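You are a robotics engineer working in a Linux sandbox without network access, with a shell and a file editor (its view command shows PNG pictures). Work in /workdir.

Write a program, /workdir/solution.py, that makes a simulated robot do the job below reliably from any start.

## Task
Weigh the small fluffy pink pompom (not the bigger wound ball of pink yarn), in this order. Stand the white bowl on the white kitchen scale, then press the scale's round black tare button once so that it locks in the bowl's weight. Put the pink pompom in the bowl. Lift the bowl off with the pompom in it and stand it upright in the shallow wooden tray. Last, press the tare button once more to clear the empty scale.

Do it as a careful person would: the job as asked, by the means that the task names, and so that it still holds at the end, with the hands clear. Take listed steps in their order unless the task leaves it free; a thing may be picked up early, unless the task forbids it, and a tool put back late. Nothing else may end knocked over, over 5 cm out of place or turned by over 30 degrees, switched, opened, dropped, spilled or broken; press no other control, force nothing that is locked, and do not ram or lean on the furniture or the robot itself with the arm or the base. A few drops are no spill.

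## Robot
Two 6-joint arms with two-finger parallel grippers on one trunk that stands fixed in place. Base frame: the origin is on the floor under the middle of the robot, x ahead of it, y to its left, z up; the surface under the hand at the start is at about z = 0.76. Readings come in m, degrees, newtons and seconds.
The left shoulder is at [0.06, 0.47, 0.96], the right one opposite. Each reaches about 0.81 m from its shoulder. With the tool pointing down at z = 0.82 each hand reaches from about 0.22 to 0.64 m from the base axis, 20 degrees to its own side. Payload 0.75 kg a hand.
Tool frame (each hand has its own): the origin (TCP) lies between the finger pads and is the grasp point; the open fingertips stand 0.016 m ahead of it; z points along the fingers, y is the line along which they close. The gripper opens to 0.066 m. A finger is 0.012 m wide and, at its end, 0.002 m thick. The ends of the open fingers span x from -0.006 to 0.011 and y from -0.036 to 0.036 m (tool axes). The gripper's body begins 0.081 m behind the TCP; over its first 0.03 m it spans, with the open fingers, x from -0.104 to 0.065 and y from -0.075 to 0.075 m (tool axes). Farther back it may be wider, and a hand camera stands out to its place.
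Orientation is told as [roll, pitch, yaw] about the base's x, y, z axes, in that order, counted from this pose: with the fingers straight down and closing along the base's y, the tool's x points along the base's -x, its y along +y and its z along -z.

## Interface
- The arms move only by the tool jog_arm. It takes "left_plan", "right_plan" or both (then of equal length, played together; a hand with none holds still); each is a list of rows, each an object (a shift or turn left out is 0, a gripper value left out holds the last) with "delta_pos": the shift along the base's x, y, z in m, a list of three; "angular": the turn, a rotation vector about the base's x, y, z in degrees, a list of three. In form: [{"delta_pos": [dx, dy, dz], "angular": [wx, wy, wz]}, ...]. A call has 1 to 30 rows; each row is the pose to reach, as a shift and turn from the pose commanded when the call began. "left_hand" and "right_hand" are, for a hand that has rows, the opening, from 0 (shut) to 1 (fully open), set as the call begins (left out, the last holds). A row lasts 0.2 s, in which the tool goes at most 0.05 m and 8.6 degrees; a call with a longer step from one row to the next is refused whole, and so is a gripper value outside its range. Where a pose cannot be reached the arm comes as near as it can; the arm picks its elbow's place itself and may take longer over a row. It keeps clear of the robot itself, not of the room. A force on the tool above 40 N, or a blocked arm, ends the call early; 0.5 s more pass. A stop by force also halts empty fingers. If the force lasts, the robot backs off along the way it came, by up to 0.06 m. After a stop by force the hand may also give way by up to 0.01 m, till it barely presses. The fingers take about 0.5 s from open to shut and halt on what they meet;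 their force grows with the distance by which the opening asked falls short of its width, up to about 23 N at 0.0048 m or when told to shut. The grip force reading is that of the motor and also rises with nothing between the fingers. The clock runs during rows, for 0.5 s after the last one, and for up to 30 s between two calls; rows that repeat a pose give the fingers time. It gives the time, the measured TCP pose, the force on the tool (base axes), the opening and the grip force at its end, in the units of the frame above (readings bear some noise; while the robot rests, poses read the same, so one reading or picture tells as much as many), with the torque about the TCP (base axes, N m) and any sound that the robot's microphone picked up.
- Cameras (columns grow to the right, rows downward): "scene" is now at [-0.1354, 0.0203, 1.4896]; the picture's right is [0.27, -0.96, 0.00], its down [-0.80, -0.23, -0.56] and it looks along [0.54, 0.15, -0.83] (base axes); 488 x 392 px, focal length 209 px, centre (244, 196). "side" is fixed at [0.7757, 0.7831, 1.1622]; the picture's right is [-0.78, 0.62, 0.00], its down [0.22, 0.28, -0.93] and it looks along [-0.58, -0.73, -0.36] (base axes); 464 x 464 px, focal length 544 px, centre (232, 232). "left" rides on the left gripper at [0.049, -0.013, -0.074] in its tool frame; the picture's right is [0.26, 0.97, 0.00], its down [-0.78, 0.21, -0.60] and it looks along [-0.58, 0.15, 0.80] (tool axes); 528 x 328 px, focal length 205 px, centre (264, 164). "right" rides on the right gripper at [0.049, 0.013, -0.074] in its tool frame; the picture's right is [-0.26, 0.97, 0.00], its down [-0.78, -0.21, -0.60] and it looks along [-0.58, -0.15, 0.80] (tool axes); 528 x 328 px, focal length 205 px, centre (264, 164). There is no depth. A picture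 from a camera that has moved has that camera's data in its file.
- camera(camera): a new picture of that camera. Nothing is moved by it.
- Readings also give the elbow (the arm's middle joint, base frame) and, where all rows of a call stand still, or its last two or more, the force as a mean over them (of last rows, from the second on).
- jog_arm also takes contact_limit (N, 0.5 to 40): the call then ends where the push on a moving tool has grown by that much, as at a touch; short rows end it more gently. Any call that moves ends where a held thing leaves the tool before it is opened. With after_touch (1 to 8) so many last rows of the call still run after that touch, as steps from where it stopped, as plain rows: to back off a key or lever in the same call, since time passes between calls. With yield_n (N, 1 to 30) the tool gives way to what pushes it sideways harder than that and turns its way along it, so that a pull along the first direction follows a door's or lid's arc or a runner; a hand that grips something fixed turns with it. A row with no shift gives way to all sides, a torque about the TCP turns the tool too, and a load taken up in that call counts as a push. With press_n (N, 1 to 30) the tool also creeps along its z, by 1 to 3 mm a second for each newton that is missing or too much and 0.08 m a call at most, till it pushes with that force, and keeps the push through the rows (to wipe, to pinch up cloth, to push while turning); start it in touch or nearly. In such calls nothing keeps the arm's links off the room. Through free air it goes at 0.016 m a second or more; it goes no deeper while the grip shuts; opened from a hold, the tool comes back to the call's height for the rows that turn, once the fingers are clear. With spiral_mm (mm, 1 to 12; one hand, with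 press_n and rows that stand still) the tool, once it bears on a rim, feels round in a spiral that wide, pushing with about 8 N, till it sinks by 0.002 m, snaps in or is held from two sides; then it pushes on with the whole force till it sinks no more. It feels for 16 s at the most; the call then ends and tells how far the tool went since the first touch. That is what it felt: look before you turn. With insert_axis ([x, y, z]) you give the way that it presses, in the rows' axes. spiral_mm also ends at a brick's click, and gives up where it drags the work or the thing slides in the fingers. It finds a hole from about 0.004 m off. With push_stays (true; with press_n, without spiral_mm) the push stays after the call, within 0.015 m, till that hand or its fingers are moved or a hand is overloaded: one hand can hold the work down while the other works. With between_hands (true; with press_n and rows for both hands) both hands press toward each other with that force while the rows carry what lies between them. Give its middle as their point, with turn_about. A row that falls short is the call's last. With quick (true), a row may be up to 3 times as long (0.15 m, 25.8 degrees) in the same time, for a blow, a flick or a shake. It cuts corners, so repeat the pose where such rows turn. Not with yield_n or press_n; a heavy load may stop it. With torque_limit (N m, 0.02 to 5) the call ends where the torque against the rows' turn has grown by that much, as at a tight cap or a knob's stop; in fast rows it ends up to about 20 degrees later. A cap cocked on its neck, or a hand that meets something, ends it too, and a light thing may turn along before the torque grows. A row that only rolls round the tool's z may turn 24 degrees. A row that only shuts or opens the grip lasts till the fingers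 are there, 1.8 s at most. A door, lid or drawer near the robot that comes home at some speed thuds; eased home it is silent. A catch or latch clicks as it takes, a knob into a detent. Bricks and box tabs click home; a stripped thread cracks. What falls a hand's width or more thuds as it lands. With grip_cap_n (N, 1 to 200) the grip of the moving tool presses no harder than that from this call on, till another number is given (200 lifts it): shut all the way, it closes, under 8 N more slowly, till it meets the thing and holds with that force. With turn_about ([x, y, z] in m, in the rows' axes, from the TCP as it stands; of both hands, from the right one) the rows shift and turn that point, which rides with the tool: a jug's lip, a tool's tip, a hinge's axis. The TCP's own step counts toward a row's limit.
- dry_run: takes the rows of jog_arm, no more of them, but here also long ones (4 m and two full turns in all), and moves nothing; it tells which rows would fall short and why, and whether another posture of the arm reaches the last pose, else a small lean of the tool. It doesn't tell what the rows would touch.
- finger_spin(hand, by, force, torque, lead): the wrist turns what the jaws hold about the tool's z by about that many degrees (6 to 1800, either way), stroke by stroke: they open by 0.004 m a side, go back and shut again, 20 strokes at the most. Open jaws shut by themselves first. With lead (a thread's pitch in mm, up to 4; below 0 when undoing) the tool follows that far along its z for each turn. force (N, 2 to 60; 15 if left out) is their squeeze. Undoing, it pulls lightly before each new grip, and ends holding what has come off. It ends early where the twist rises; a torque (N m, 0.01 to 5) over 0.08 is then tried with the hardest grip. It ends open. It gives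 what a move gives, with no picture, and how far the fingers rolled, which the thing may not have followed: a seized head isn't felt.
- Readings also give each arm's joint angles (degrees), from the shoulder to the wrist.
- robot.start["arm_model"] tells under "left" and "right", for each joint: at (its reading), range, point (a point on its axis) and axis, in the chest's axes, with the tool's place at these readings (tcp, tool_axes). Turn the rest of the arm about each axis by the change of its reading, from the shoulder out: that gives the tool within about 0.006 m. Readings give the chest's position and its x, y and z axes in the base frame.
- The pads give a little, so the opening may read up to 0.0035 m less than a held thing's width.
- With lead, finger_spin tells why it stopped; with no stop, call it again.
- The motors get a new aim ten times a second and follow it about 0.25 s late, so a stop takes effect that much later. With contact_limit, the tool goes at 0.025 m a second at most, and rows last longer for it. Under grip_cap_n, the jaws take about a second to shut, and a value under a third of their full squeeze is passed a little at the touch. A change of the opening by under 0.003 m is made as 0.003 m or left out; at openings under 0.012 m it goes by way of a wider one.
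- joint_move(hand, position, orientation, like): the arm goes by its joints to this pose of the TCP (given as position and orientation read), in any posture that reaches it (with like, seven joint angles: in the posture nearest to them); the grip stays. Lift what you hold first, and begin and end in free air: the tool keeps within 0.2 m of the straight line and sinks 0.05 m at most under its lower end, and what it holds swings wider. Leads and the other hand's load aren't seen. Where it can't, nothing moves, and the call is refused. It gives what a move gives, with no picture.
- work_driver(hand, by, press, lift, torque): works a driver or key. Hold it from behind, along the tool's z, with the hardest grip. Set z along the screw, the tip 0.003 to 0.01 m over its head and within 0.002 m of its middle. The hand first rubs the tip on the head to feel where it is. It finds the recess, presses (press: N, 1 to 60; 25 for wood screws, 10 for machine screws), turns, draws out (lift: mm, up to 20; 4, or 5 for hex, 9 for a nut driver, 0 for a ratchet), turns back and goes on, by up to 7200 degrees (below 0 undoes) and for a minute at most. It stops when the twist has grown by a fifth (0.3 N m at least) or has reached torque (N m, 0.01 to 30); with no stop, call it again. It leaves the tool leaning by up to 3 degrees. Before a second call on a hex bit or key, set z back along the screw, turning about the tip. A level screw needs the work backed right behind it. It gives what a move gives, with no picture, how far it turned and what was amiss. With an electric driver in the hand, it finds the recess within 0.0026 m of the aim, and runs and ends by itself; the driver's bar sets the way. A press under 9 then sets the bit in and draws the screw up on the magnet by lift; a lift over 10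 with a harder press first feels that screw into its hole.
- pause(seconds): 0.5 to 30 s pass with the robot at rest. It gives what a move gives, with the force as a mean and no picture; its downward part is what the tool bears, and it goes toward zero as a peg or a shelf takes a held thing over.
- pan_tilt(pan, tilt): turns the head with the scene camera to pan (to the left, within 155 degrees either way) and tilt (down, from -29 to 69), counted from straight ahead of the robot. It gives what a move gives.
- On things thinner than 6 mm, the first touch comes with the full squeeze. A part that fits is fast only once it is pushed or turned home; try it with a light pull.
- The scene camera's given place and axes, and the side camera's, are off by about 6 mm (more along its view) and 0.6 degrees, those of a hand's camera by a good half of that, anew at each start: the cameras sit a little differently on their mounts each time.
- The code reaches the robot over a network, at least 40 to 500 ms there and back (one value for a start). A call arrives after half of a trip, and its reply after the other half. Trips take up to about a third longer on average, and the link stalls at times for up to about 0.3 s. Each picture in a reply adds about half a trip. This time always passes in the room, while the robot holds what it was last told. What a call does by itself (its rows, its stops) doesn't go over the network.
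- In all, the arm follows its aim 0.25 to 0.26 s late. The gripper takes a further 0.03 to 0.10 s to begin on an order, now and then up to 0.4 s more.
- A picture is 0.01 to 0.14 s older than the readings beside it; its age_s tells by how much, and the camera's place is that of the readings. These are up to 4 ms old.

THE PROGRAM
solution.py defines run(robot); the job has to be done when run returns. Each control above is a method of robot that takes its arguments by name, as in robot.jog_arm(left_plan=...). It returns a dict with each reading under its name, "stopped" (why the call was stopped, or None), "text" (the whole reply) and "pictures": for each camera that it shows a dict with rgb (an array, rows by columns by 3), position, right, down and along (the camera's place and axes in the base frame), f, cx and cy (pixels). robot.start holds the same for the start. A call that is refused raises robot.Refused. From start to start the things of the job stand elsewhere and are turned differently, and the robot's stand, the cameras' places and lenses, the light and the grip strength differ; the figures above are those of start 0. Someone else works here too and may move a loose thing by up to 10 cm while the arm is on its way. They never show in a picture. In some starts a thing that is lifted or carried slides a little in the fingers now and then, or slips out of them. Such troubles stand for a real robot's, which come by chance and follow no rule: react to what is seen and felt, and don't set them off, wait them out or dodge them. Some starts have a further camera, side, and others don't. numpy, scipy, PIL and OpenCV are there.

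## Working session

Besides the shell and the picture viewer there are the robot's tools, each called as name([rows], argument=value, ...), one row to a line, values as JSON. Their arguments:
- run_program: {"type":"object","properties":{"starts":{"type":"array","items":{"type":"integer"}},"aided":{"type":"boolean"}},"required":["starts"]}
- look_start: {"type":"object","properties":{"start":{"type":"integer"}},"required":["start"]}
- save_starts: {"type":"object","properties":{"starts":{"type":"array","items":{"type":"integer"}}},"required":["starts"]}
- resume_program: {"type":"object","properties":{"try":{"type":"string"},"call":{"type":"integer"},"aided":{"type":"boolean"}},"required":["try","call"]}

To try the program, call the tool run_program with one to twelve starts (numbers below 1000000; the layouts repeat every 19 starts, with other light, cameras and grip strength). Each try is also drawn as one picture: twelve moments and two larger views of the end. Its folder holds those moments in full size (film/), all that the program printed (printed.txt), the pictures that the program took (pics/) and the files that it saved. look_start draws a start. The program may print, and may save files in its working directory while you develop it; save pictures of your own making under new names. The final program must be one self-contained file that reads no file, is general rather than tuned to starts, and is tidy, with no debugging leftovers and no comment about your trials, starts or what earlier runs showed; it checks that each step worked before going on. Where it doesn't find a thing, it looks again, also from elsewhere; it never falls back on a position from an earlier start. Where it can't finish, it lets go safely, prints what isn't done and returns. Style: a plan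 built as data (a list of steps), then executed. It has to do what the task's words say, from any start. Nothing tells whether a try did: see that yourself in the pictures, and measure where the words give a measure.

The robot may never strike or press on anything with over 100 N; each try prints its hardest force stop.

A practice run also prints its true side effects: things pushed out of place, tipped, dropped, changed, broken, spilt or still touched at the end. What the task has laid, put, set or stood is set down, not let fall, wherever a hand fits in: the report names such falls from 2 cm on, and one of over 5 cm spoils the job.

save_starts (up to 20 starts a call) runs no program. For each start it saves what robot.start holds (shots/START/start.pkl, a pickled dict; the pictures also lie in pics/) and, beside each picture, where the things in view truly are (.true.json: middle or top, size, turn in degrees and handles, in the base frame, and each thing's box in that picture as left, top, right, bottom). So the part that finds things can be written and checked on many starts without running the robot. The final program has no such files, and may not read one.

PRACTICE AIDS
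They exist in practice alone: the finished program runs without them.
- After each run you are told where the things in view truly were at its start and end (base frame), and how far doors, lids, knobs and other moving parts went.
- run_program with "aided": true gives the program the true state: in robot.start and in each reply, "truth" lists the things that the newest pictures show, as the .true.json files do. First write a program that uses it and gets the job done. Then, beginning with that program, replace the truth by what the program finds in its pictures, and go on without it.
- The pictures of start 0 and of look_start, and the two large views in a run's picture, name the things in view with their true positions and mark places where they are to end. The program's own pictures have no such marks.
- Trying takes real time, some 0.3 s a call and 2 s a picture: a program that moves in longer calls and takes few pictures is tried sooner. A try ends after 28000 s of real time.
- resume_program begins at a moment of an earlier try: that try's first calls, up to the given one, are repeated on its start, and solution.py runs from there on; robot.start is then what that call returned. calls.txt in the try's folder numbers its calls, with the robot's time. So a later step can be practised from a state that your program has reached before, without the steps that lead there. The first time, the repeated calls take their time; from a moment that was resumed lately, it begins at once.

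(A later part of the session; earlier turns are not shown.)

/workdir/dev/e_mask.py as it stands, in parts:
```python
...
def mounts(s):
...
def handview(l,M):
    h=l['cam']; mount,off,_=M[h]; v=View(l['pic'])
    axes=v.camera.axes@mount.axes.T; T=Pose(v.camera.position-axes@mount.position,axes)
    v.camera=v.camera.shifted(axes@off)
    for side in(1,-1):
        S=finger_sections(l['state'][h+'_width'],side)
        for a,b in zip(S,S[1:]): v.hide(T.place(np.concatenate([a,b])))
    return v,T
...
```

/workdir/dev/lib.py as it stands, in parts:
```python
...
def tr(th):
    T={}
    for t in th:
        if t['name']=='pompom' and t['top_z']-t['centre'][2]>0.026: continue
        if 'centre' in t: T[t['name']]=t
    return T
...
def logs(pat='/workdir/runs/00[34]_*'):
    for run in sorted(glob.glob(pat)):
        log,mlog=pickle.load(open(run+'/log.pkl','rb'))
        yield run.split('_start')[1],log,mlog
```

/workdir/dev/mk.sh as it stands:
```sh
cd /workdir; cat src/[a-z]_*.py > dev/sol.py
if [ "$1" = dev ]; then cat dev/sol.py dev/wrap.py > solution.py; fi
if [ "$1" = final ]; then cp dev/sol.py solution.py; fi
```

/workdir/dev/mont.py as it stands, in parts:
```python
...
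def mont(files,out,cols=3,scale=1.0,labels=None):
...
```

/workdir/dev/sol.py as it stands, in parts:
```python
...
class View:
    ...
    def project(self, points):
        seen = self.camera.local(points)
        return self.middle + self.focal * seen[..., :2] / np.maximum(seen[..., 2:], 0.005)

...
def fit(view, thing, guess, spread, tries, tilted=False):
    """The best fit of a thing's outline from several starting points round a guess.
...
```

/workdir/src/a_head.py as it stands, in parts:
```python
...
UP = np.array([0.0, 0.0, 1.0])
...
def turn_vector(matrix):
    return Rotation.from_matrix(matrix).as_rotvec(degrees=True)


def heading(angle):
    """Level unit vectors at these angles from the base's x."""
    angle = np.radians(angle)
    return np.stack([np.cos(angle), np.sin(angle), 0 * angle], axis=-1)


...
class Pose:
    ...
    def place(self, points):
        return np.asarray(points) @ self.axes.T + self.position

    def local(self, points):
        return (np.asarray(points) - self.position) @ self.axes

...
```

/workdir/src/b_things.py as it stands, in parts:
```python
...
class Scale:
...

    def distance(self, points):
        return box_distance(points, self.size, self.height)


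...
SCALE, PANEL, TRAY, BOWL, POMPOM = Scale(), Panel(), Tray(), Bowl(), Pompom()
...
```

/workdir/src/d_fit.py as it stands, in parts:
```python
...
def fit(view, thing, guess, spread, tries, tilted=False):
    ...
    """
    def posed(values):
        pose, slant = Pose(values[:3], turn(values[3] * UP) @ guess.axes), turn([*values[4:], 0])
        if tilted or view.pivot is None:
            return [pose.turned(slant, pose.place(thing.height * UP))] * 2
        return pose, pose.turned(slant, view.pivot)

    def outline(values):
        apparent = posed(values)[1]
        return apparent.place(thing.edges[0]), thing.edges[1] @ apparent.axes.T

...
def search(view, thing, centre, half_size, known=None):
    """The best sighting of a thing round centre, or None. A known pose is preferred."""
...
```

```bash
cd /workdir/runs/006_start8; sed -n 1,75p trace.txt | cut -c1-215
```

```text
    calibrate right = [ 0.0014 -0.0029  0.0001]
    calibrate left = [ 0.0035 -0.003  -0.0027]
1 t2 r d [ -51 -193  -26] [ 0 -1  0] {'right_hand': 1.0} -> [0.3026, -0.4174, 1.0505] F [12.2, 2.9, 6.9] w 0.066 [ 12 -21 113   0  88  12] 
2 t4 l d [-45 336  13] [-1  0  0] {'left_hand': 1.0} -> [0.3044, 0.4206, 1.0547] F [12.3, -3.3, 4.3] w 0.066 [ 11 -21 112   1  89  11] 
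4 PIC scene [('cere', [0.345, -0.308, 0.794], 0), ('pomp', [0.424, 0.147, 0.78], None), ('wood', [0.381, 0.36, 0.775], 0), ('kitc', [0.43, 0.0, 0.769], 0)]
    search bowl = S([ 0.333  -0.304   0.7682] yaw-0 tilt0 slant[0. 0.] s0.86 v1.00)
    search scale = S([0.4191 0.0036 0.7678] yaw0 tilt0 slant[0. 0.] s0.95 v1.00)
    search tray = S([0.3724 0.3632 0.7705] yaw109 tilt0 slant[0. 0.] s0.95 v1.00)
    search pompom = S([0.421  0.1519 0.76  ] yaw0 tilt0 slant[0. 0.] s0.95 v1.00)
5 DRY every row is in reach
    choose right = P([ 0.4241 -0.0624  0.829 ] [ 19.   0. -19.])
6 DRY every row is in reach
    choose right = P([ 0.3267 -0.3767  0.811 ] [ 19.  -0. -10.])
7 t8 r d [  18    5 -135] [ 19  -2 -10] {'right_hand': 0.6969696969696969} -> [0.3187, -0.4135, 0.9237] F [2.1, 1.1, 6.5] w 0.046 [ -2 -14 135  22  57  -3] 
8 t9 r d [ 2  2 -9] [0 1 0] {'right_hand': 0.6969696969696969} -> [0.3208, -0.4128, 0.9134] F [1.9, 0.3, 7.7] w 0.046 [ -2 -12 135  23  56  -4] 
9 PIC right [('cere', [0.345, -0.308, 0.794], 0), ('pomp', [0.424, 0.147, 0.78], None), ('wood', [0.381, 0.36, 0.775], 0), ('kitc', [0.43, 0.0, 0.769], 0)]
    search bowl = S([ 0.356  -0.3113  0.7643] yaw-0 tilt0 slant[ 5. -2.] s0.97 v0.49)
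10 t10 r d [ 14 -12   2] [ 5 -2  1] {} -> [0.3286, -0.4251, 0.9101] F [-11.7, 1.8, -2.5] w 0.046 [ -8  -9 134  29  58 -15] 
11 t11 r d [6 0 5] [ 0 -1  0] {} -> [0.3357, -0.4262, 0.9162] F [-11.9, 1.1, -3.0] w 0.046 [ -8  -9 133  29  58 -15] 
12 t12 r d [  5  28 -49] [-5  2  0] {} -> [0.3457, -0.3991, 0.8735] F [3.5, -0.5, 6.0] w 0.046 [  1  -2 134  27  47  -7] 
13 t13 r d [-5  1 -6] [0 1 0] {} -> [0.3415, -0.397, 0.8667] F [2.7, -2.5, 6.9] w 0.046 [  2  -2 135  26  46  -7] 
14 PIC right [('cere', [0.345, -0.308, 0.794], 0), ('pomp', [0.424, 0.147, 0.78], None), ('wood', [0.381, 0.36, 0.775], 0), ('kitc', [0.43, 0.0, 0.769], 0)]
    search bowl = S([ 0.3571 -0.3105  0.766 ] yaw-0 tilt0 slant[ 4. -1.] s1.00 v0.40)
15 t16 r d [  4  18 -50] [ 4 -1  0] {'contact_limit': 12} -> [0.3445, -0.379, 0.8154] F [4.6, -0.3, 6.9] w 0.046 [  3   9 137  40  36 -21] 
    feel right = 0.0018
16 PIC right [('cere', [0.345, -0.308, 0.794], 0), ('pomp', [0.424, 0.147, 0.78], None), ('wood', [0.381, 0.36, 0.775], 0), ('kitc', [0.43, 0.0, 0.769], 0)]
    search bowl = S([ 0.365  -0.3133  0.7628] yaw-0 tilt0 slant[0. 0.] s0.74 v0.35)
17 t17 r d [ 9 -3 -2] [-4  1  0] {'contact_limit': 12} -> [0.3444, -0.3791, 0.8121] F [8.3, 1.1, 0.2] w 0.046 [  4   9 136  37  36 -17] ['stopped in row 2 (right hand): the force on the tool changed by as much as wa
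18 t18 r d [ 9 -3  2] [-2  0  0] {'contact_limit': 12} -> [0.3489, -0.3833, 0.8127] F [-10.0, -2.6, 1.5] w 0.046 [  4   9 136  34  35 -14] 
19 t19 r d [4 1 1] [0 0 0] {'contact_limit': 12} -> [0.3543, -0.3835, 0.8146] F [-12.8, -1.9, 2.5] w 0.046 [  4   9 135  34  35 -13] 
    feel right = 0.0019
20 PIC right [('cere', [0.345, -0.308, 0.794], 0), ('pomp', [0.424, 0.147, 0.78], None), ('wood', [0.381, 0.36, 0.775], 0), ('kitc', [0.43, 0.0, 0.769], 0)]
    search bowl = None
  !! SETBACK the bowl isn't where it was
21 t21 r d [ -7 -37 109] [0 0 0] {} -> [0.3479, -0.4196, 0.913] F [-0.8, 1.1, -9.4] w 0.046 [ -3  -6 129  23  58  -5] 
22 t23 r d [-48   0 137] [-19   0  10] {'right_hand': 1.0} -> [0.3032, -0.4209, 1.052] F [0.6, -1.2, -9.1] w 0.066 [ 11 -21 113   0  88  11] 
24 PIC scene [('cere', [0.345, -0.308, 0.794], 0), ('pomp', [0.424, 0.147, 0.78], None), ('wood', [0.381, 0.36, 0.775], 0), ('kitc', [0.43, 0.0, 0.769], 0)]
    search bowl = S([ 0.3333 -0.304   0.7684] yaw-1 tilt0 slant[0. 0.] s0.85 v1.00)
    search scale = S([0.4196 0.0037 0.7675] yaw0 tilt0 slant[0. 0.] s0.94 v1.00)
    search tray = S([0.3724 0.3632 0.7705] yaw108 tilt0 slant[0. 0.] s0.94 v1.00)
    search pompom = S([0.4212 0.1519 0.76  ] yaw0 tilt0 slant[0. 0.] s0.94 v1.00)
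25 DRY every row is in reach
    choose right = P([ 0.4243 -0.0623  0.829 ] [ 19.   0. -19.])
26 DRY every row is in reach
    choose right = P([ 0.3267 -0.3767  0.811 ] [ 19.  -0. -10.])
27 t26 r d [  17    9 -137] [ 19  -1 -11] {'right_hand': 0.6969696969696969} -> [0.3205, -0.4109, 0.9277] F [1.8, 1.2, 6.6] w 0.046 [ -1 -15 134  22  57  -2] 
28 t27 r d [  0  -1 -13] [1 2 0] {'right_hand': 0.6969696969696969} -> [0.3208, -0.4112, 0.9146] F [1.0, -0.1, 6.9] w 0.046 [ -2 -12 135  23  56  -4] 
29 PIC right [('cere', [0.345, -0.308, 0.794], 0), ('pomp', [0.424, 0.147, 0.78], None), ('wood', [0.381, 0.36, 0.775], 0), ('kitc', [0.43, 0.0, 0.769], 0)]
    search bowl = S([ 0.3564 -0.3115  0.7632] yaw-0 tilt0 slant[ 6. -2.] s0.97 v0.50)
30 t28 r d [ 15 -14   0] [ 5 -1  1] {} -> [0.3286, -0.4244, 0.9089] F [-11.6, 2.2, -1.5] w 0.046 [ -8  -8 134  29  58 -14] 
31 t29 r d [ 7 -1  5] [ 0 -1  0] {} -> [0.3374, -0.4264, 0.9136] F [-11.5, 3.6, -1.8] w 0.046 [ -9  -8 133  30  58 -15] 
32 t30 r d [  4  28 -47] [-6  1  0] {} -> [0.349, -0.4008, 0.8731] F [3.0, -0.7, 6.7] w 0.046 [  1  -2 134  27  47  -8] 
33 t31 r d [-8  3 -7] [0 1 0] {} -> [0.3406, -0.3978, 0.8647] F [2.9, -1.4, 6.8] w 0.046 [  2  -1 135  26  45  -7] 
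34 PIC right [('cere', [0.345, -0.308, 0.794], 0), ('pomp', [0.424, 0.147, 0.78], None), ('wood', [0.381, 0.36, 0.775], 0), ('kitc', [0.43, 0.0, 0.769], 0)]
    search bowl = S([ 0.3615 -0.3097  0.7654] yaw-0 tilt0 slant[4. 0.] s0.93 v0.40)
35 t34 r d [  9  19 -48] [4 0 0] {'contact_limit': 12} -> [0.3476, -0.3778, 0.8157] F [0.0, -0.8, 5.4] w 0.046 [  3  10 136  39  38 -20] 
    feel right = 0.0022
36 PIC right [('cere', [0.345, -0.308, 0.794], 0), ('pomp', [0.424, 0.147, 0.78], None), ('wood', [0.381, 0.36, 0.775], 0), ('kitc', [0.43, 0.0, 0.769], 0)]
    search bowl = S([ 0.3645 -0.3128  0.7635] yaw-0 tilt0 slant[-0.  0.] s0.73 v0.35)
37 t37 r d [0 0 0] [0 0 0] {'right_hand': 0.0, 'grip_cap_n': 200} -> [0.3492, -0.3779, 0.8155] F [3.6, -2.3, 6.6] w 0.01 [  3  10 136  40  38 -19] 
38 t38 r d [ 0  0 38] [0 0 0] {} -> [0.3393, -0.3791, 0.8391] F [-1.7, -0.7, -14.3] w 0.01 [  3   5 135  34  44 -12] 
39 t39 r d [10  1 14] [ 0 -2 -1] {} -> [0.3495, -0.378, 0.8533] F [0.9, 0.5, -13.3] w 0.01 [  3   3 134  33  45 -11] 
40 PIC right [('cere', [0.345, -0.308, 0.832], 3), ('pomp', [0.424, 0.147, 0.78], None), ('wood', [0.381, 0.36, 0.775], 0), ('kitc', [0.43, 0.0, 0.769], 0)]
    hold_on_bowl right = P([-0.0117 -0.0697  0.0496] [ 20.   3. -10.])
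41 t40 r d [ 0 -1 -1] [1 2 0] {} -> [0.3514, -0.378, 0.8593] F [-11.0, 0.2, -4.8] w 0.01 [  2   3 132  34  47 -12] 
42 t41 r d [-2 -1 -6] [0 1 0] {} -> [0.3514, -0.3799, 0.8559] F [-12.5, 0.6, -1.4] w 0.01 [  2   4 132  34  47 -12] 
43 t46 r d [ 97 315  -3] [ 0  1 -8] {} -> [0.4496, -0.0702, 0.8451] F [-16.3, -14.3, -1.2] w 0.01 [41 37 80 20 47 49] 
44 t47 r d [-2  5  8] [1 0 0] {} -> [0.4475, -0.0669, 0.8457] F [-10.8, -9.6, -3.8] w 0.01 [41 37 80 21 47 49] 
45 t48 r d [0 2 7] [ 1 -1  0] {} -> [0.4469, -0.0652, 0.8461] F [1.6, 1.1, -4.7] w 0.01 [41 37 80 21 47 48] 
46 PIC right [('cere', [0.456, 0.009, 0.828], 3), ('pomp', [0.424, 0.147, 0.78], None), ('wood', [0.381, 0.36, 0.775], 0), ('kitc', [0.43, 0.0, 0.769], 0)]
    hold_on_bowl right = P([-0.012  -0.0699  0.0499] [ 20.   3. -10.])
47 PIC scene [('cere', [0.456, 0.009, 0.828], 3), ('pomp', [0.424, 0.147, 0.78], None), ('wood', [0.381, 0.36, 0.775], 0), ('kitc', [0.43, 0.0, 0.769], 0)]
    search bowl = S([0.4502 0.016  0.7935] yaw-0 tilt0 slant[0. 0.] s0.80 v0.89)
    search scale = S([0.4212 0.0036 0.7634] yaw0 tilt0 slant[0. 0.] s0.93 v0.75)
    seat_from scale = [-0.0064 -0.0125 -0.    ]
```

```bash
cd /workdir/runs/006_start8; sed -n 76,175p trace.txt | sed -E "s/, \('wood.*//; s/the force on the tool changed.*/touch/; s/ F \[/ F[/" | grep -v "DRY\|search tray\|search scale =" | cut -c1-190
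```

```text
48 t50 r d [ -6 -12   7] [0 0 0] {} -> [0.4383, -0.0748, 0.8458] F[17.1, 15.9, -7.5] w 0.01 [41 35 84 22 45 46] 
49 t50 r d [ 3 -3  8] [ 0 -1  0] {} -> [0.442, -0.0779, 0.8533] F[13.2, 12.0, -10.1] w 0.01 [40 34 84 22 45 46] 
50 PIC right [('cere', [0.451, -0.003, 0.835], 3), ('pomp', [0.424, 0.147, 0.78], None)
    hold_on_bowl right = P([-0.012  -0.07    0.0502] [ 20.   2. -10.])
51 PIC scene [('cere', [0.451, -0.003, 0.835], 3), ('pomp', [0.424, 0.147, 0.78], None)
    search bowl = S([0.4438 0.0029 0.8018] yaw-0 tilt0 slant[0. 0.] s0.75 v0.93)
    seat_from scale = [-0.0018  0.0017 -0.    ]
52 t52 r d [ -2   2 -10] [ 0 -1  0] {} -> [0.4426, -0.0788, 0.8501] F[14.4, 11.4, -5.7] w 0.01 [40 34 85 22 44 46] 
53 t53 r d [-2  2 -6] [-1  0  0] {} -> [0.4406, -0.0754, 0.8489] F[4.2, 3.1, -4.3] w 0.01 [41 34 85 21 43 47] 
54 t53 r d [ 0 -1 -5] [0 1 0] {} -> [0.4394, -0.076, 0.8484] F[-3.9, -3.2, -1.7] w 0.01 [41 34 85 21 43 47] 
55 t55 r d [  1   0 -40] [0 1 0] {'contact_limit': 6} -> [0.4381, -0.0745, 0.839] F[0.4, -0.6, -4.1] w 0.01 [41 35 85 22 43 45] ['stopped in row 4 (right hand): touch
56 t56 r d [  2  -2 -30] [ 0  0 -1] {'contact_limit': 6} -> [0.4394, -0.0739, 0.8378] F[-0.4, -0.9, -1.8] w 0.01 [41 35 85 22 42 45] ['stopped in row 4 (right hand): touch
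57 t58 r d [  1  -2 -29] [-1  0  0] {'contact_limit': 6} -> [0.4405, -0.0739, 0.8311] F[-2.4, -1.5, -1.7] w 0.01 [41 36 85 23 41 46] ['stopped in row 4 (right hand): touch
58 t59 r d [  0  -2 -22] [0 0 0] {'contact_limit': 6} -> [0.4403, -0.0741, 0.8311] F[-3.6, -2.7, -0.5] w 0.01 [41 36 85 23 42 46] ['stopped in row 3 (right hand): touch
59 t60 r d [  0  -2 -22] [0 0 0] {'contact_limit': 6} -> [0.4407, -0.0739, 0.8308] F[-2.1, -1.7, 0.4] w 0.01 [41 36 85 23 41 46] ['stopped in row 4 (right hand): touch
    feel right = 0.0223
60 t62 r d [0 0 0] [0 0 0] {'right_hand': 0.6969696969696969, 'grip_cap_n': 200} -> [0.4387, -0.075, 0.8307] F[-10.9, -8.7, -1.2] w 0.0458 [41 36 85 22 42 46] 
61 t64 r d [ -7 -40  91] [0 0 0] {} -> [0.4355, -0.1105, 0.9132] F[13.6, 11.7, -3.0] w 0.0458 [38 25 87 20 53 47] 
62 t66 r d [-136 -310  137] [-24   0  19] {'right_hand': 1.0} -> [0.3052, -0.4169, 1.067] F[11.0, 3.8, 4.1] w 0.066 [ 11 -21 110   2  90  10] 
64 PIC scene [('cere', [0.452, 0.001, 0.812], 0), ('pomp', [0.424, 0.147, 0.78], None)
    search bowl = S([0.4561 0.0056 0.7727] yaw-0 tilt0 slant[0. 0.] s0.94 v1.00)
    search pompom = S([0.4209 0.1513 0.76  ] yaw0 tilt0 slant[0. 0.] s0.96 v1.00)
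    seated bowl scale = True
    attempt  = None
66 PIC scene [('cere', [0.452, 0.001, 0.812], 0), ('pomp', [0.424, 0.147, 0.78], None)
    search bowl = S([0.4441 0.0047 0.7859] yaw-1 tilt0 slant[0. 0.] s0.96 v1.00)
    search pompom = S([0.421  0.1516 0.76  ] yaw0 tilt0 slant[0. 0.] s0.96 v1.00)
    seated bowl scale = True
    choose right = P([ 0.3379 -0.0515  0.781 ] [ 5. -6. 15.])
68 t73 r d [  27  353 -171] [ 4 -5 15] {'right_hand': 0.0} -> [0.3276, -0.0732, 0.8953] F[-8.7, -13.9, 0.1] w 0.0 [56 24 89 -1 60 42] 
69 t74 r d [4 9 1] [1 0 0] {'right_hand': 0.0} -> [0.3319, -0.0635, 0.8946] F[-10.6, -15.6, -1.3] w 0.0 [56 26 86  0 60 42] 
70 PIC right [('cere', [0.452, 0.001, 0.812], 0), ('pomp', [0.424, 0.147, 0.78], None)
    search scale's button = S([ 0.4281 -0.0129  0.7595] yaw-6 tilt0 slant[2. 1.] s1.00 v1.00)
71 t76 r d [  0 -10   1] [ 2  1 -6] {} -> [0.3302, -0.0707, 0.8821] F[12.3, 18.1, -2.1] w 0.0 [55 26 89  1 58 45] 
72 t76 r d [ 1 -3 13] [ 1 -1 -1] {} -> [0.3328, -0.0725, 0.8955] F[9.7, 16.0, -2.5] w 0.0 [55 24 89  2 58 46] 
    text_width  = 0.048
73 t78 r d [  3   9 -64] [-2 -1  0] {} -> [0.3363, -0.0644, 0.8502] F[1.2, -0.2, 4.1] w 0.0 [56 29 91 -1 51 48] 
74 t78 r d [ -1   1 -19] [-1  1  1] {} -> [0.3339, -0.0664, 0.8286] F[-4.4, -6.5, 3.9] w 0.0 [56 31 91 -1 50 48] 
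75 t79 r d [1 3 3] [0 0 0] {} -> [0.3343, -0.0648, 0.8286] F[-9.6, -13.8, 1.9] w 0.0 [56 31 90 -1 50 48] 
76 PIC right [('cere', [0.452, 0.001, 0.812], 0), ('pomp', [0.424, 0.147, 0.78], None)
    search scale's button = S([ 0.4332 -0.0165  0.7596] yaw-7 tilt0 slant[1. 1.] s0.82 v0.90)
77 t82 r d [ 12   7 -67] [ 1  1 -1] {'contact_limit': 8} -> [0.338, -0.0606, 0.7944] F[-3.2, -4.2, -0.3] w 0.0 [56 36 90  0 46 47] ['heard: click', 'stopped in row 10 (right hand): touch
78 t84 r d [ -3 -15 101] [ 1  0 -1] {} -> [0.3342, -0.0766, 0.8813] F[-3.1, -1.2, -8.8] w 0.0 [55 26 89  1 59 46] 
79 t85 r d [ 1  1 14] [ 2 -1  0] {} -> [0.3361, -0.0747, 0.8959] F[1.8, 2.6, -6.1] w 0.0 [55 24 89  1 59 46] 
81 PIC right [('cere', [0.452, 0.001, 0.812], 0), ('pomp', [0.424, 0.147, 0.78], None)
    search scale's button = S([ 0.4304 -0.0125  0.7605] yaw-6 tilt0 slant[2. 2.] s1.00 v1.00)
    text_width  = 0.028
    attempt  = None
82 t89 r d [ -36 -346  153] [-7  5 -8] {'right_hand': 1.0} -> [0.3013, -0.4148, 1.0654] F[0.6, 1.6, -8.5] w 0.0658 [ 11 -22 111   2  90  11] 
84 PIC scene [('cere', [0.452, 0.001, 0.812], 0), ('pomp', [0.424, 0.147, 0.78], None)
    search bowl = S([0.4439 0.0047 0.7861] yaw-1 tilt0 slant[0. 0.] s0.96 v1.00)
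    search pompom = S([0.4202 0.1512 0.76  ] yaw0 tilt0 slant[0. 0.] s0.96 v1.00)
    seated bowl scale = True
    choose left = P([0.4202 0.1512 0.783 ] [  0.   0. -45.])
    choose left = P([0.4513 0.0048 0.816 ] [ -1. -14. -45.])
87 t94 l d [ 116 -269 -132] [  1   0 -45] {'left_hand': 1.0} -> [0.4151, 0.1587, 0.9172] F[-15.2, 13.5, -3.4] w 0.066 [41 26 80  0 74 -3] 
88 t95 l d [ 5 -8  6] [ 0  0 -1] {'left_hand': 1.0} -> [0.4214, 0.1512, 0.9221] F[-14.9, 13.9, -4.0] w 0.066 [41 28 77  0 75 -4] 
89 PIC left [('cere', [0.452, 0.001, 0.812], 0), ('pomp', [0.424, 0.147, 0.78], None)
    search pompom = S([0.4215 0.1356 0.76  ] yaw0 tilt0 slant[0. 0.] s0.94 v1.00)
90 t96 l d [  1 -15   0] [0 0 0] {} -> [0.4228, 0.1357, 0.9223] F[-15.4, 15.1, -3.9] w 0.066 [43 30 73  0 77 -3] 
91 t97 l d [ -1   0 -79] [0 0 0] {'left_hand': 1.0} -> [0.4219, 0.1317, 0.8499] F[4.6, -3.3, 5.9] w 0.066 [43 35 80  0 65 -2] 
92 t98 l d [ 0  4 -7] [0 0 0] {'left_hand': 1.0} -> [0.4202, 0.1339, 0.8426] F[2.2, -2.5, 4.9] w 0.066 [43 35 80  0 64 -2] 
93 PIC left [('cere', [0.452, 0.001, 0.812], 0), ('pomp', [0.424, 0.147, 0.78], None)
    search pompom = S([0.4213 0.1396 0.76  ] yaw0 tilt0 slant[0. 0.] s0.96 v1.00)
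94 t101 l d [  2   6 -59] [0 0 0] {'contact_limit': 12} -> [0.4233, 0.1394, 0.784] F[4.1, -3.6, 5.8] w 0.066 [42 41 83  0 57 -3] 
    feel left = 0.0023
95 PIC left [('cere', [0.452, 0.001, 0.812], 0), ('pomp', [0.424, 0.147, 0.78], None)
    search pompom = S([0.4206 0.1431 0.76  ] yaw0 tilt0 slant[0. 0.] s0.97 v1.00)
96 t108 l d [0 0 0] [0 0 0] {'left_hand': 0.0, 'grip_cap_n': 5} -> [0.4224, 0.1422, 0.7799] F[-5.6, 5.1, 3.1] w 0.0104 [42 41 83  0 57 -3] 
97 t110 l d [  1  -1 121] [0 0 0] {} -> [0.421, 0.1434, 0.881] F[-2.1, 3.4, -8.4] w 0.0104 [42 33 76  0 74 -3] 
98 t111 l d [ 2 -3 20] [-1 -1  0] {} -> [0.424, 0.1402, 0.9004] F[-2.2, 2.2, -9.2] w 0.0104 [42 31 75  0 74 -3] 
99 t112 l d [  15 -131   -2] [-12 -10   0] {} -> [0.4406, 0.01, 0.9149] F[-15.5, 21.1, -3.2] w 0.0104 [50 42 54  0 68  6] 
100 t113 l d [ -2  -1 -16] [1 1 0] {} -> [0.439, 0.0083, 0.899] F[-17.1, 21.3, -1.4] w 0.0104 [51 44 54  0 67  6] 
101 PIC left [('cere', [0.452, 0.001, 0.812], 0), ('pomp', [0.442, 0.012, 0.897], None)
    search bowl = S([ 0.4491 -0.0023  0.7814] yaw-1 tilt0 slant[-3.  0.] s0.89 v0.47)
102 t115 l d [  4   1 -32] [-2  1  0] {} -> [0.4413, 0.0039, 0.8742] F[3.7, -5.7, 5.8] w 0.0104 [50 45 58  2 61  5] 
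103 t116 l d [ 0  5 -7] [0 1 0] {} -> [0.4427, 0.0082, 0.8673] F[3.6, -5.7, 5.8] w 0.0104 [50 45 59  2 61  4] 
104 PIC left [('cere', [0.452, 0.001, 0.812], 0), ('pomp', [0.445, 0.012, 0.864], None)
    search bowl = S([ 0.4499 -0.0021  0.7809] yaw-1 tilt0 slant[-3.  0.] s0.95 v0.42)
105 t118 l d [  8 -11 -48] [0 0 0] {'contact_limit': 12} -> [0.4427, 0.0087, 0.8404] F[0.7, -2.0, -3.6] w 0.0104 [50 48 59  3 59  4] ['stopped in row 4 (left hand): touch
106 t119 l d [  7 -11 -22] [-1 -1  0] {'contact_limit': 12} -> [0.4433, 0.0072, 0.841] F[0.9, -1.2, -0.7] w 0.0104 [50 48 59  3 59  4] ['stopped in row 2 (left hand): touch
107 t120 l d [  7  -9 -22] [ 0 -1  0] {'contact_limit': 12} -> [0.4443, 0.0063, 0.8393] F[5.0, -7.7, -0.1] w 0.0104 [50 48 58  3 59  4] ['stopped in row 2 (left hand): touch
108 t122 l d [  6  -8 -20] [ 0 -1  0] {'contact_limit': 12} -> [0.4445, 0.0074, 0.8314] F[14.2, -16.5, -1.1] w 0.0104 [50 48 59  2 58  4] ['stopped in row 3 (left hand): touch
109 t123 l d [  5  -9 -13] [-1 -1  0] {'contact_limit': 12} -> [0.4441, 0.0061, 0.8299] F[10.6, -13.5, -1.0] w 0.0104 [50 49 59  2 57  4] ['stopped in row 3 (left hand): touch
110 t124 l d [  6  -8 -11] [-1  0  0] {'contact_limit': 12} -> [0.4442, 0.0059, 0.829] F[12.2, -13.1, 1.5] w 0.0104 [50 49 59  2 58  4] ['stopped in row 2 (left hand): touch
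111 t125 l d [  6  -8 -10] [-1  0  0] {'contact_limit': 12} -> [0.4454, 0.0044, 0.8291] F[7.4, -10.1, -0.5] w 0.0104 [50 49 59  3 57  4] ['stopped in row 2 (left hand): touch
    feel left = 0.0129
  !! SETBACK the pompom doesn't get down into the bowl
112 t127 l d [0 0 0] [0 0 0] {} -> [0.444, 0.0055, 0.8266] F[11.3, -15.0, 0.8] w 0.0104 [50 49 59  3 57  4] 
113 t128 l d [-6  3 72] [ 2 -1  0] {} -> [0.4393, 0.0106, 0.8817] F[-2.3, 4.4, -8.2] w 0.0104 [51 45 55  0 67  6] 
```

```bash
cd /workdir; python - <<'E'
s=open('src/b_things.py').read()
s=s.replace('''    def distance(self, points):
        return np.linalg.norm(points[:, None] - self.hull''','''    def silhouette(self, eye):
        """The edges as seen from close by, where the wall may show beyond the rim."""
        out, (radii, heights) = heading(np.arange(0, 360, 5.0)), np.array(self.profile).T
        outermost = ((radii - (out @ eye)[:, None]) / (eye[2] - heights)).argmax(axis=1)
        return radii[outermost, None] * out + heights[outermost, None] * UP, self.edges[1]

    def distance(self, points):
        return np.linalg.norm(points[:, None] - self.hull''')
open('src/b_things.py','w').write(s)
s=open('src/d_fit.py').read()
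s=s.replace('''    def posed(values):
''','''    close_bowl = thing is BOWL and view.pivot is not None
    points, tangents = BOWL.silhouette(guess.local(view.camera.position)) if close_bowl else thing.edges

    def posed(values):
''')
s=s.replace("apparent.place(thing.edges[0]), thing.edges[1] @ apparent.axes.T","apparent.place(points), tangents @ apparent.axes.T")
open('src/d_fit.py','w').write(s)
E
bash dev/mk.sh; cat > dev/e_hand2.py <<'E'
from e_mask import *
ims=[]
for s,log,_ in logs():
    M=mounts(s); line=''; prev=None
    if s=='2': continue
    for l in log:
        if l['cam'] not in('left','right') or l['label'] not in('bowl high','bowl low','bowl at'): continue
        v,T=handview(l,M); v.pivot=T.position; b=tr(l['truth'])['cereal bowl']; true=np.array([*b['centre'][:2],b['foot_top_z'][0]])
        if l['label']=='bowl high': g=Pose(true+np.random.default_rng(int(s)).normal(size=3)*[.015,.015,0]); sl=.06; line+='\n'+s+' '+l['cam'][0]
        else: g=prev.pose; sl=.02
        o=prev=search(v,BOWL,g.position,(sl,sl),g)
        line+=' | %s %s s%.2f v%.2f'%(np.round((o.pose.position-true)*1000),np.round(turn_vector(o.slant))[:2],o.score,o.visible)
        if l['label']=='bowl at':
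            im=l['pic']['rgb'][...,::-1].copy()
            for u in v.project(o.apparent.place(BOWL.silhouette(o.apparent.local(v.camera.position))[0])): cv2.circle(im,tuple(int(x) for x in np.round(np.clip(u,-1e4,1e4)*16)),20,(0,0,255),-1,cv2.LINE_AA,4)
            ims.append(im)
    print(line[1:])
mont(ims,'m1.png',4,0.7)
E
cd dev; python e_hand2.py; grep -n "" ../runs/006_start8/calls.txt | sed -n 50,58p | cut -c1-150
```

```text
50:50 50.5 s camera
51:51 50.8 s camera
52:52 51.8 s jog_arm
53:53 52.6 s jog_arm
54:54 53.4 s jog_arm
55:55 54.9 s jog_arm
56:56 56.4 s jog_arm
57:57 57.9 s jog_arm
58:58 59.2 s jog_armTraceback (most recent call last):
  File "/workdir/dev/e_hand2.py", line 12, in <module>
    line+=' | %s %s s%.2f v%.2f'%(np.round((o.pose.position-true)*1000),np.round(turn_vector(o.slant))[:2],o.score,o.visible)
                                            ^^^^^^
AttributeError: 'NoneType' object has no attribute 'pose'
```

```bash
cd /workdir/dev; python - <<'E'
s=open('e_hand2.py').read()
s=s.replace("        o=prev=search(v,BOWL,g.position,(sl,sl),g)\n","        o=search(v,BOWL,g.position,(sl,sl),g)\n        if o is None: line+=' NONE'; o=fit(v,BOWL,g,(.015,.006,4,3.5),6)\n        prev=o\n")
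open('e_hand2.py','w').write(s)
E
python e_hand2.py
```

```text
0 r | [-4.  4. -1.] [ 0. -3.] s1.00 v0.53 | [-4.  4. -0.] [ 0. -3.] s1.00 v0.43 NONE | [-3.  5.  1.] [-1. -1.] s0.95 v0.26
0 l | [ 4.  2. -0.] [ 1. -0.] s0.97 v0.53 | [ 4.  3. -1.] [ 1. -0.] s1.00 v0.39 NONE | [3. 3. 1.] [0. 0.] s1.00 v0.28
1 r | [ 5. -9.  3.] [3. 3.] s1.00 v0.53 | [  6. -10.   4.] [2. 3.] s1.00 v0.44 | [  8. -12.   2.] [1. 3.] s0.87 v0.32
1 l | [ 9.  9. -0.] [-1.  2.] s0.97 v0.54 | [ 9.  8. -1.] [-2.  2.] s0.94 v0.43 NONE | [10.  8. -2.] [-3. -0.] s0.81 v0.29
14 r | [ 5. -5.  3.] [ 3. -4.] s1.00 v0.51 | [ 6. -7.  4.] [ 2. -3.] s1.00 v0.44 | [  7. -12.   3.] [-1. -2.] s0.91 v0.32
14 l | [8. 1. 2.] [-2.  1.] s1.00 v0.56 | [7. 2. 2.] [-2.  1.] s0.97 v0.44 | [ 8.  4. -0.] [-3.  0.] s0.91 v0.32
16 r | [-4. -1. -3.] [-3.  0.] s1.00 v0.57 | [-4.  2. -3.] [-2.  0.] s1.00 v0.44 NONE | [-4.  4. -2.] [-2. -0.] s1.00 v0.25
16 l | [ 5.  4. -1.] [2. 1.] s0.87 v0.57 | [ 6.  6. -1.] [1. 2.] s0.92 v0.42 | [ 9.  8. -4.] [-0.  1.] s0.83 v0.33
4 r | [ 1. -5. -2.] [-0.  1.] s1.00 v0.57 | [ 2. -4. -2.] [0. 1.] s1.00 v0.44 | [ 1. -2. -1.] [-0.  1.] s1.00 v0.31
4 l | [ 1. -3.  2.] [ 1. -1.] s0.96 v0.54 | [-0. -3.  2.] [ 1. -1.] s0.97 v0.44 | [-1. -2.  1.] [-0. -0.] s0.95 v0.31
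5 r | [-6.  4.  4.] [ 3. -2.] s1.00 v0.49 | [-4.  4.  5.] [ 2. -2.] s1.00 v0.38 NONE | [-1.  1.  5.] [ 0. -1.] s1.00 v0.25
5 l | [ 6.  3. -1.] [2. 2.] s0.80 v0.64 | [ 9.  7. -2.] [1. 3.] s0.92 v0.50 | [ 9.  7. -3.] [1. 2.] s0.89 v0.39
8 r | [ 9. -7.  4.] [5. 1.] s1.00 v0.53 | [ 10. -10.   5.] [4. 1.] s1.00 v0.47 | [ 12. -15.   2.] [1. 0.] s0.85 v0.36
8 l | [ 1. -2.  3.] [-3.  1.] s1.00 v0.51 | [ 1. -2.  4.] [-3.  0.] s0.97 v0.40 NONE | [ 1. -2.  3.] [-3.  0.] s0.95 v0.28
9 r | [ 1. -2.  2.] [-1. -1.] s1.00 v0.54 | [-1.  1.  2.] [-1. -1.] s1.00 v0.40 NONE | [-2.  2.  2.] [-2. -1.] s1.00 v0.25
9 l | [ 5. -0.  2.] [-0.  0.] s0.75 v0.51 | [ 4. -1.  2.] [-0. -0.] s0.93 v0.39 NONE | [ 3. -1.  0.] [-2. -0.] s0.97 v0.25
```

```bash
cd /workdir; cat > solution.py <<'E'
import numpy as np
def run(robot):
    def show(tag,r):
        r2=robot.camera(camera='right')
        b=[(t['centre'],t.get('tilt')) for t in r2['truth'] if t['name']=='cereal bowl']
        print(tag,r['time_s'],r['right_position'],r['right_orientation'],r['right_ft_force'],b,[l for l in r['text'].split('\n') if not l.startswith(('left_','right_','chest','head','time_s')) and 'joints allow' not in l])
    r=robot.jog_arm(right_plan=[{'delta_pos':[0,0,-0.012]}]); show('down',r)
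    for n in (15,15):
        r=robot.jog_arm(right_plan=[{'delta_pos':[0,0,0]}]*n,press_n=2,insert_axis=[0,0,-1]); show('press',r)
    r=robot.jog_arm(right_plan=[{'delta_pos':[0,0,0]}]*4,right_hand=0.7); show('open',r)
E
```

```text
(no output)
```

resume_program(try="006_start8", call=51, aided=true)

```text
start 8: the program ran to its end; ended at 61 s after 8 calls; force stops 0; side effects: none; picture: runs/007_start8/film.png
truly, at the start (base frame, m): cereal bowl middle [0.345, -0.308, 0.794], turned -34.0 degrees; kitchen scale pan top [0.448, 0.0, 0.778], turned -90.0 degrees; kitchen scale tare button middle [0.344, -0.055, 0.779], slid to -0.0 (shut 0.0, open 0.002); pompom middle [0.424, 0.147, 0.78]; bowl top [0.345, -0.308, 0.768], turned -34.0 degrees; wooden tray top [0.381, 0.36, 0.763], turned -71.0 degrees; kitchen scale middle [0.43, 0.0, 0.769], turned -90.0 degrees; pompom tie middle [0.479, 0.147, 0.764]; cream second upper arch middle [0.589, 0.21, 0.781], turned to 168.0 degrees (shut 0.0, open 180.0); cream second lower arch middle [0.589, 0.21, 0.772], turned to 168.0 degrees (shut 0.0, open 180.0); wooden tray middle [0.381, 0.36, 0.775], turned -71.0 degrees; index card middle [0.525, -0.405, 0.761], turned -87.0 degrees; pompom middle [0.659, 0.148, 0.786]; pompom maker half middle [0.672, 0.214, 0.785], turned 1.0 degrees; pompom hanging loop middle [0.675, 0.099, 0.765]; loose yarn middle [0.657, -0.271, 0.773]
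truly, at the end (base frame, m): cereal bowl middle [0.457, 0.002, 0.812], turned -42.0 degrees; kitchen scale pan top [0.448, 0.0, 0.778], turned -90.0 degrees; kitchen scale tare button middle [0.344, -0.055, 0.779], slid to -0.0 (shut 0.0, open 0.002); pompom middle [0.424, 0.147, 0.78]; bowl top [0.457, 0.002, 0.786], turned -42.0 degrees; wooden tray top [0.381, 0.36, 0.763], turned -71.0 degrees; kitchen scale middle [0.43, 0.0, 0.769], turned -90.0 degrees; pompom tie middle [0.479, 0.147, 0.764]; pompom hanging loop middle [0.675, 0.099, 0.765]; loose yarn middle [0.657, -0.271, 0.773]; wooden tray middle [0.381, 0.36, 0.775], turned -71.0 degrees; pompom middle [0.659, 0.148, 0.786]; cream second upper arch middle [0.589, 0.21, 0.781], turned to 168.0 degrees (shut 0.0, open 180.0); cream second lower arch middle [0.589, 0.21, 0.772], turned to 168.0 degrees (shut 0.0, open 180.0); index card middle [0.525, -0.405, 0.761], turned -87.0 degrees; pompom maker half middle [0.672, 0.214, 0.785], turned 1.0 degrees
truly, parts that move: kitchen scale tare button slides from 0 (shut) to 2 (open) mm: -0 at the start, -0 to -0 on the way, -0 at the end; cream second upper arch turns from 0 (shut) to 180 (open) degrees: 168 at the start, 168 to 168 on the way, 168 at the end; cream second lower arch turns from 0 (shut) to 180 (open) degrees: 168 at the start, 168 to 168 on the way, 168 at the end; red first upper arch turns from 0 (shut) to 180 (open) degrees: 0 at the start, 0 to 0 on the way, 0 at the end; red first lower arch turns from 0 (shut) to 180 (open) degrees: 0 at the start, 0 to 0 on the way, 0 at the end; orange first upper arch turns from 0 (shut) to 180 (open) degrees: 0 at the start, 0 to 0 on the way, 0 at the end; yarn winder spindle turns from 0 (shut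) to 360 (open) degrees: 0 at the start, 0 to 0 on the way, 0 at the end; yarn winder crank turns from 0 (shut) to 360 (open) degrees: 0 at the start, 0 to 0 on the way, 0 at the end
down 51.7 [0.4428, -0.0787, 0.8507] [24.7, 3.8, -18.5] [12.6, 11.0, -4.8] [([0.451, -0.004, 0.833], 4)] []
press 55.5 [0.4449, -0.0773, 0.8374] [26.2, 2.9, -18.3] [2.7, 3.2, 2.9] [([0.452, -0.002, 0.822], 5)] []
press 59.4 [0.4458, -0.0767, 0.8297] [26.7, 3.0, -18.6] [3.3, 3.0, 5.8] [([0.453, 0.0, 0.815], 6)] []
open 61.1 [0.4462, -0.0769, 0.8286] [26.7, 2.8, -18.8] [-1.2, -1.1, 2.8] [([0.457, 0.002, 0.812], 0)] []
```

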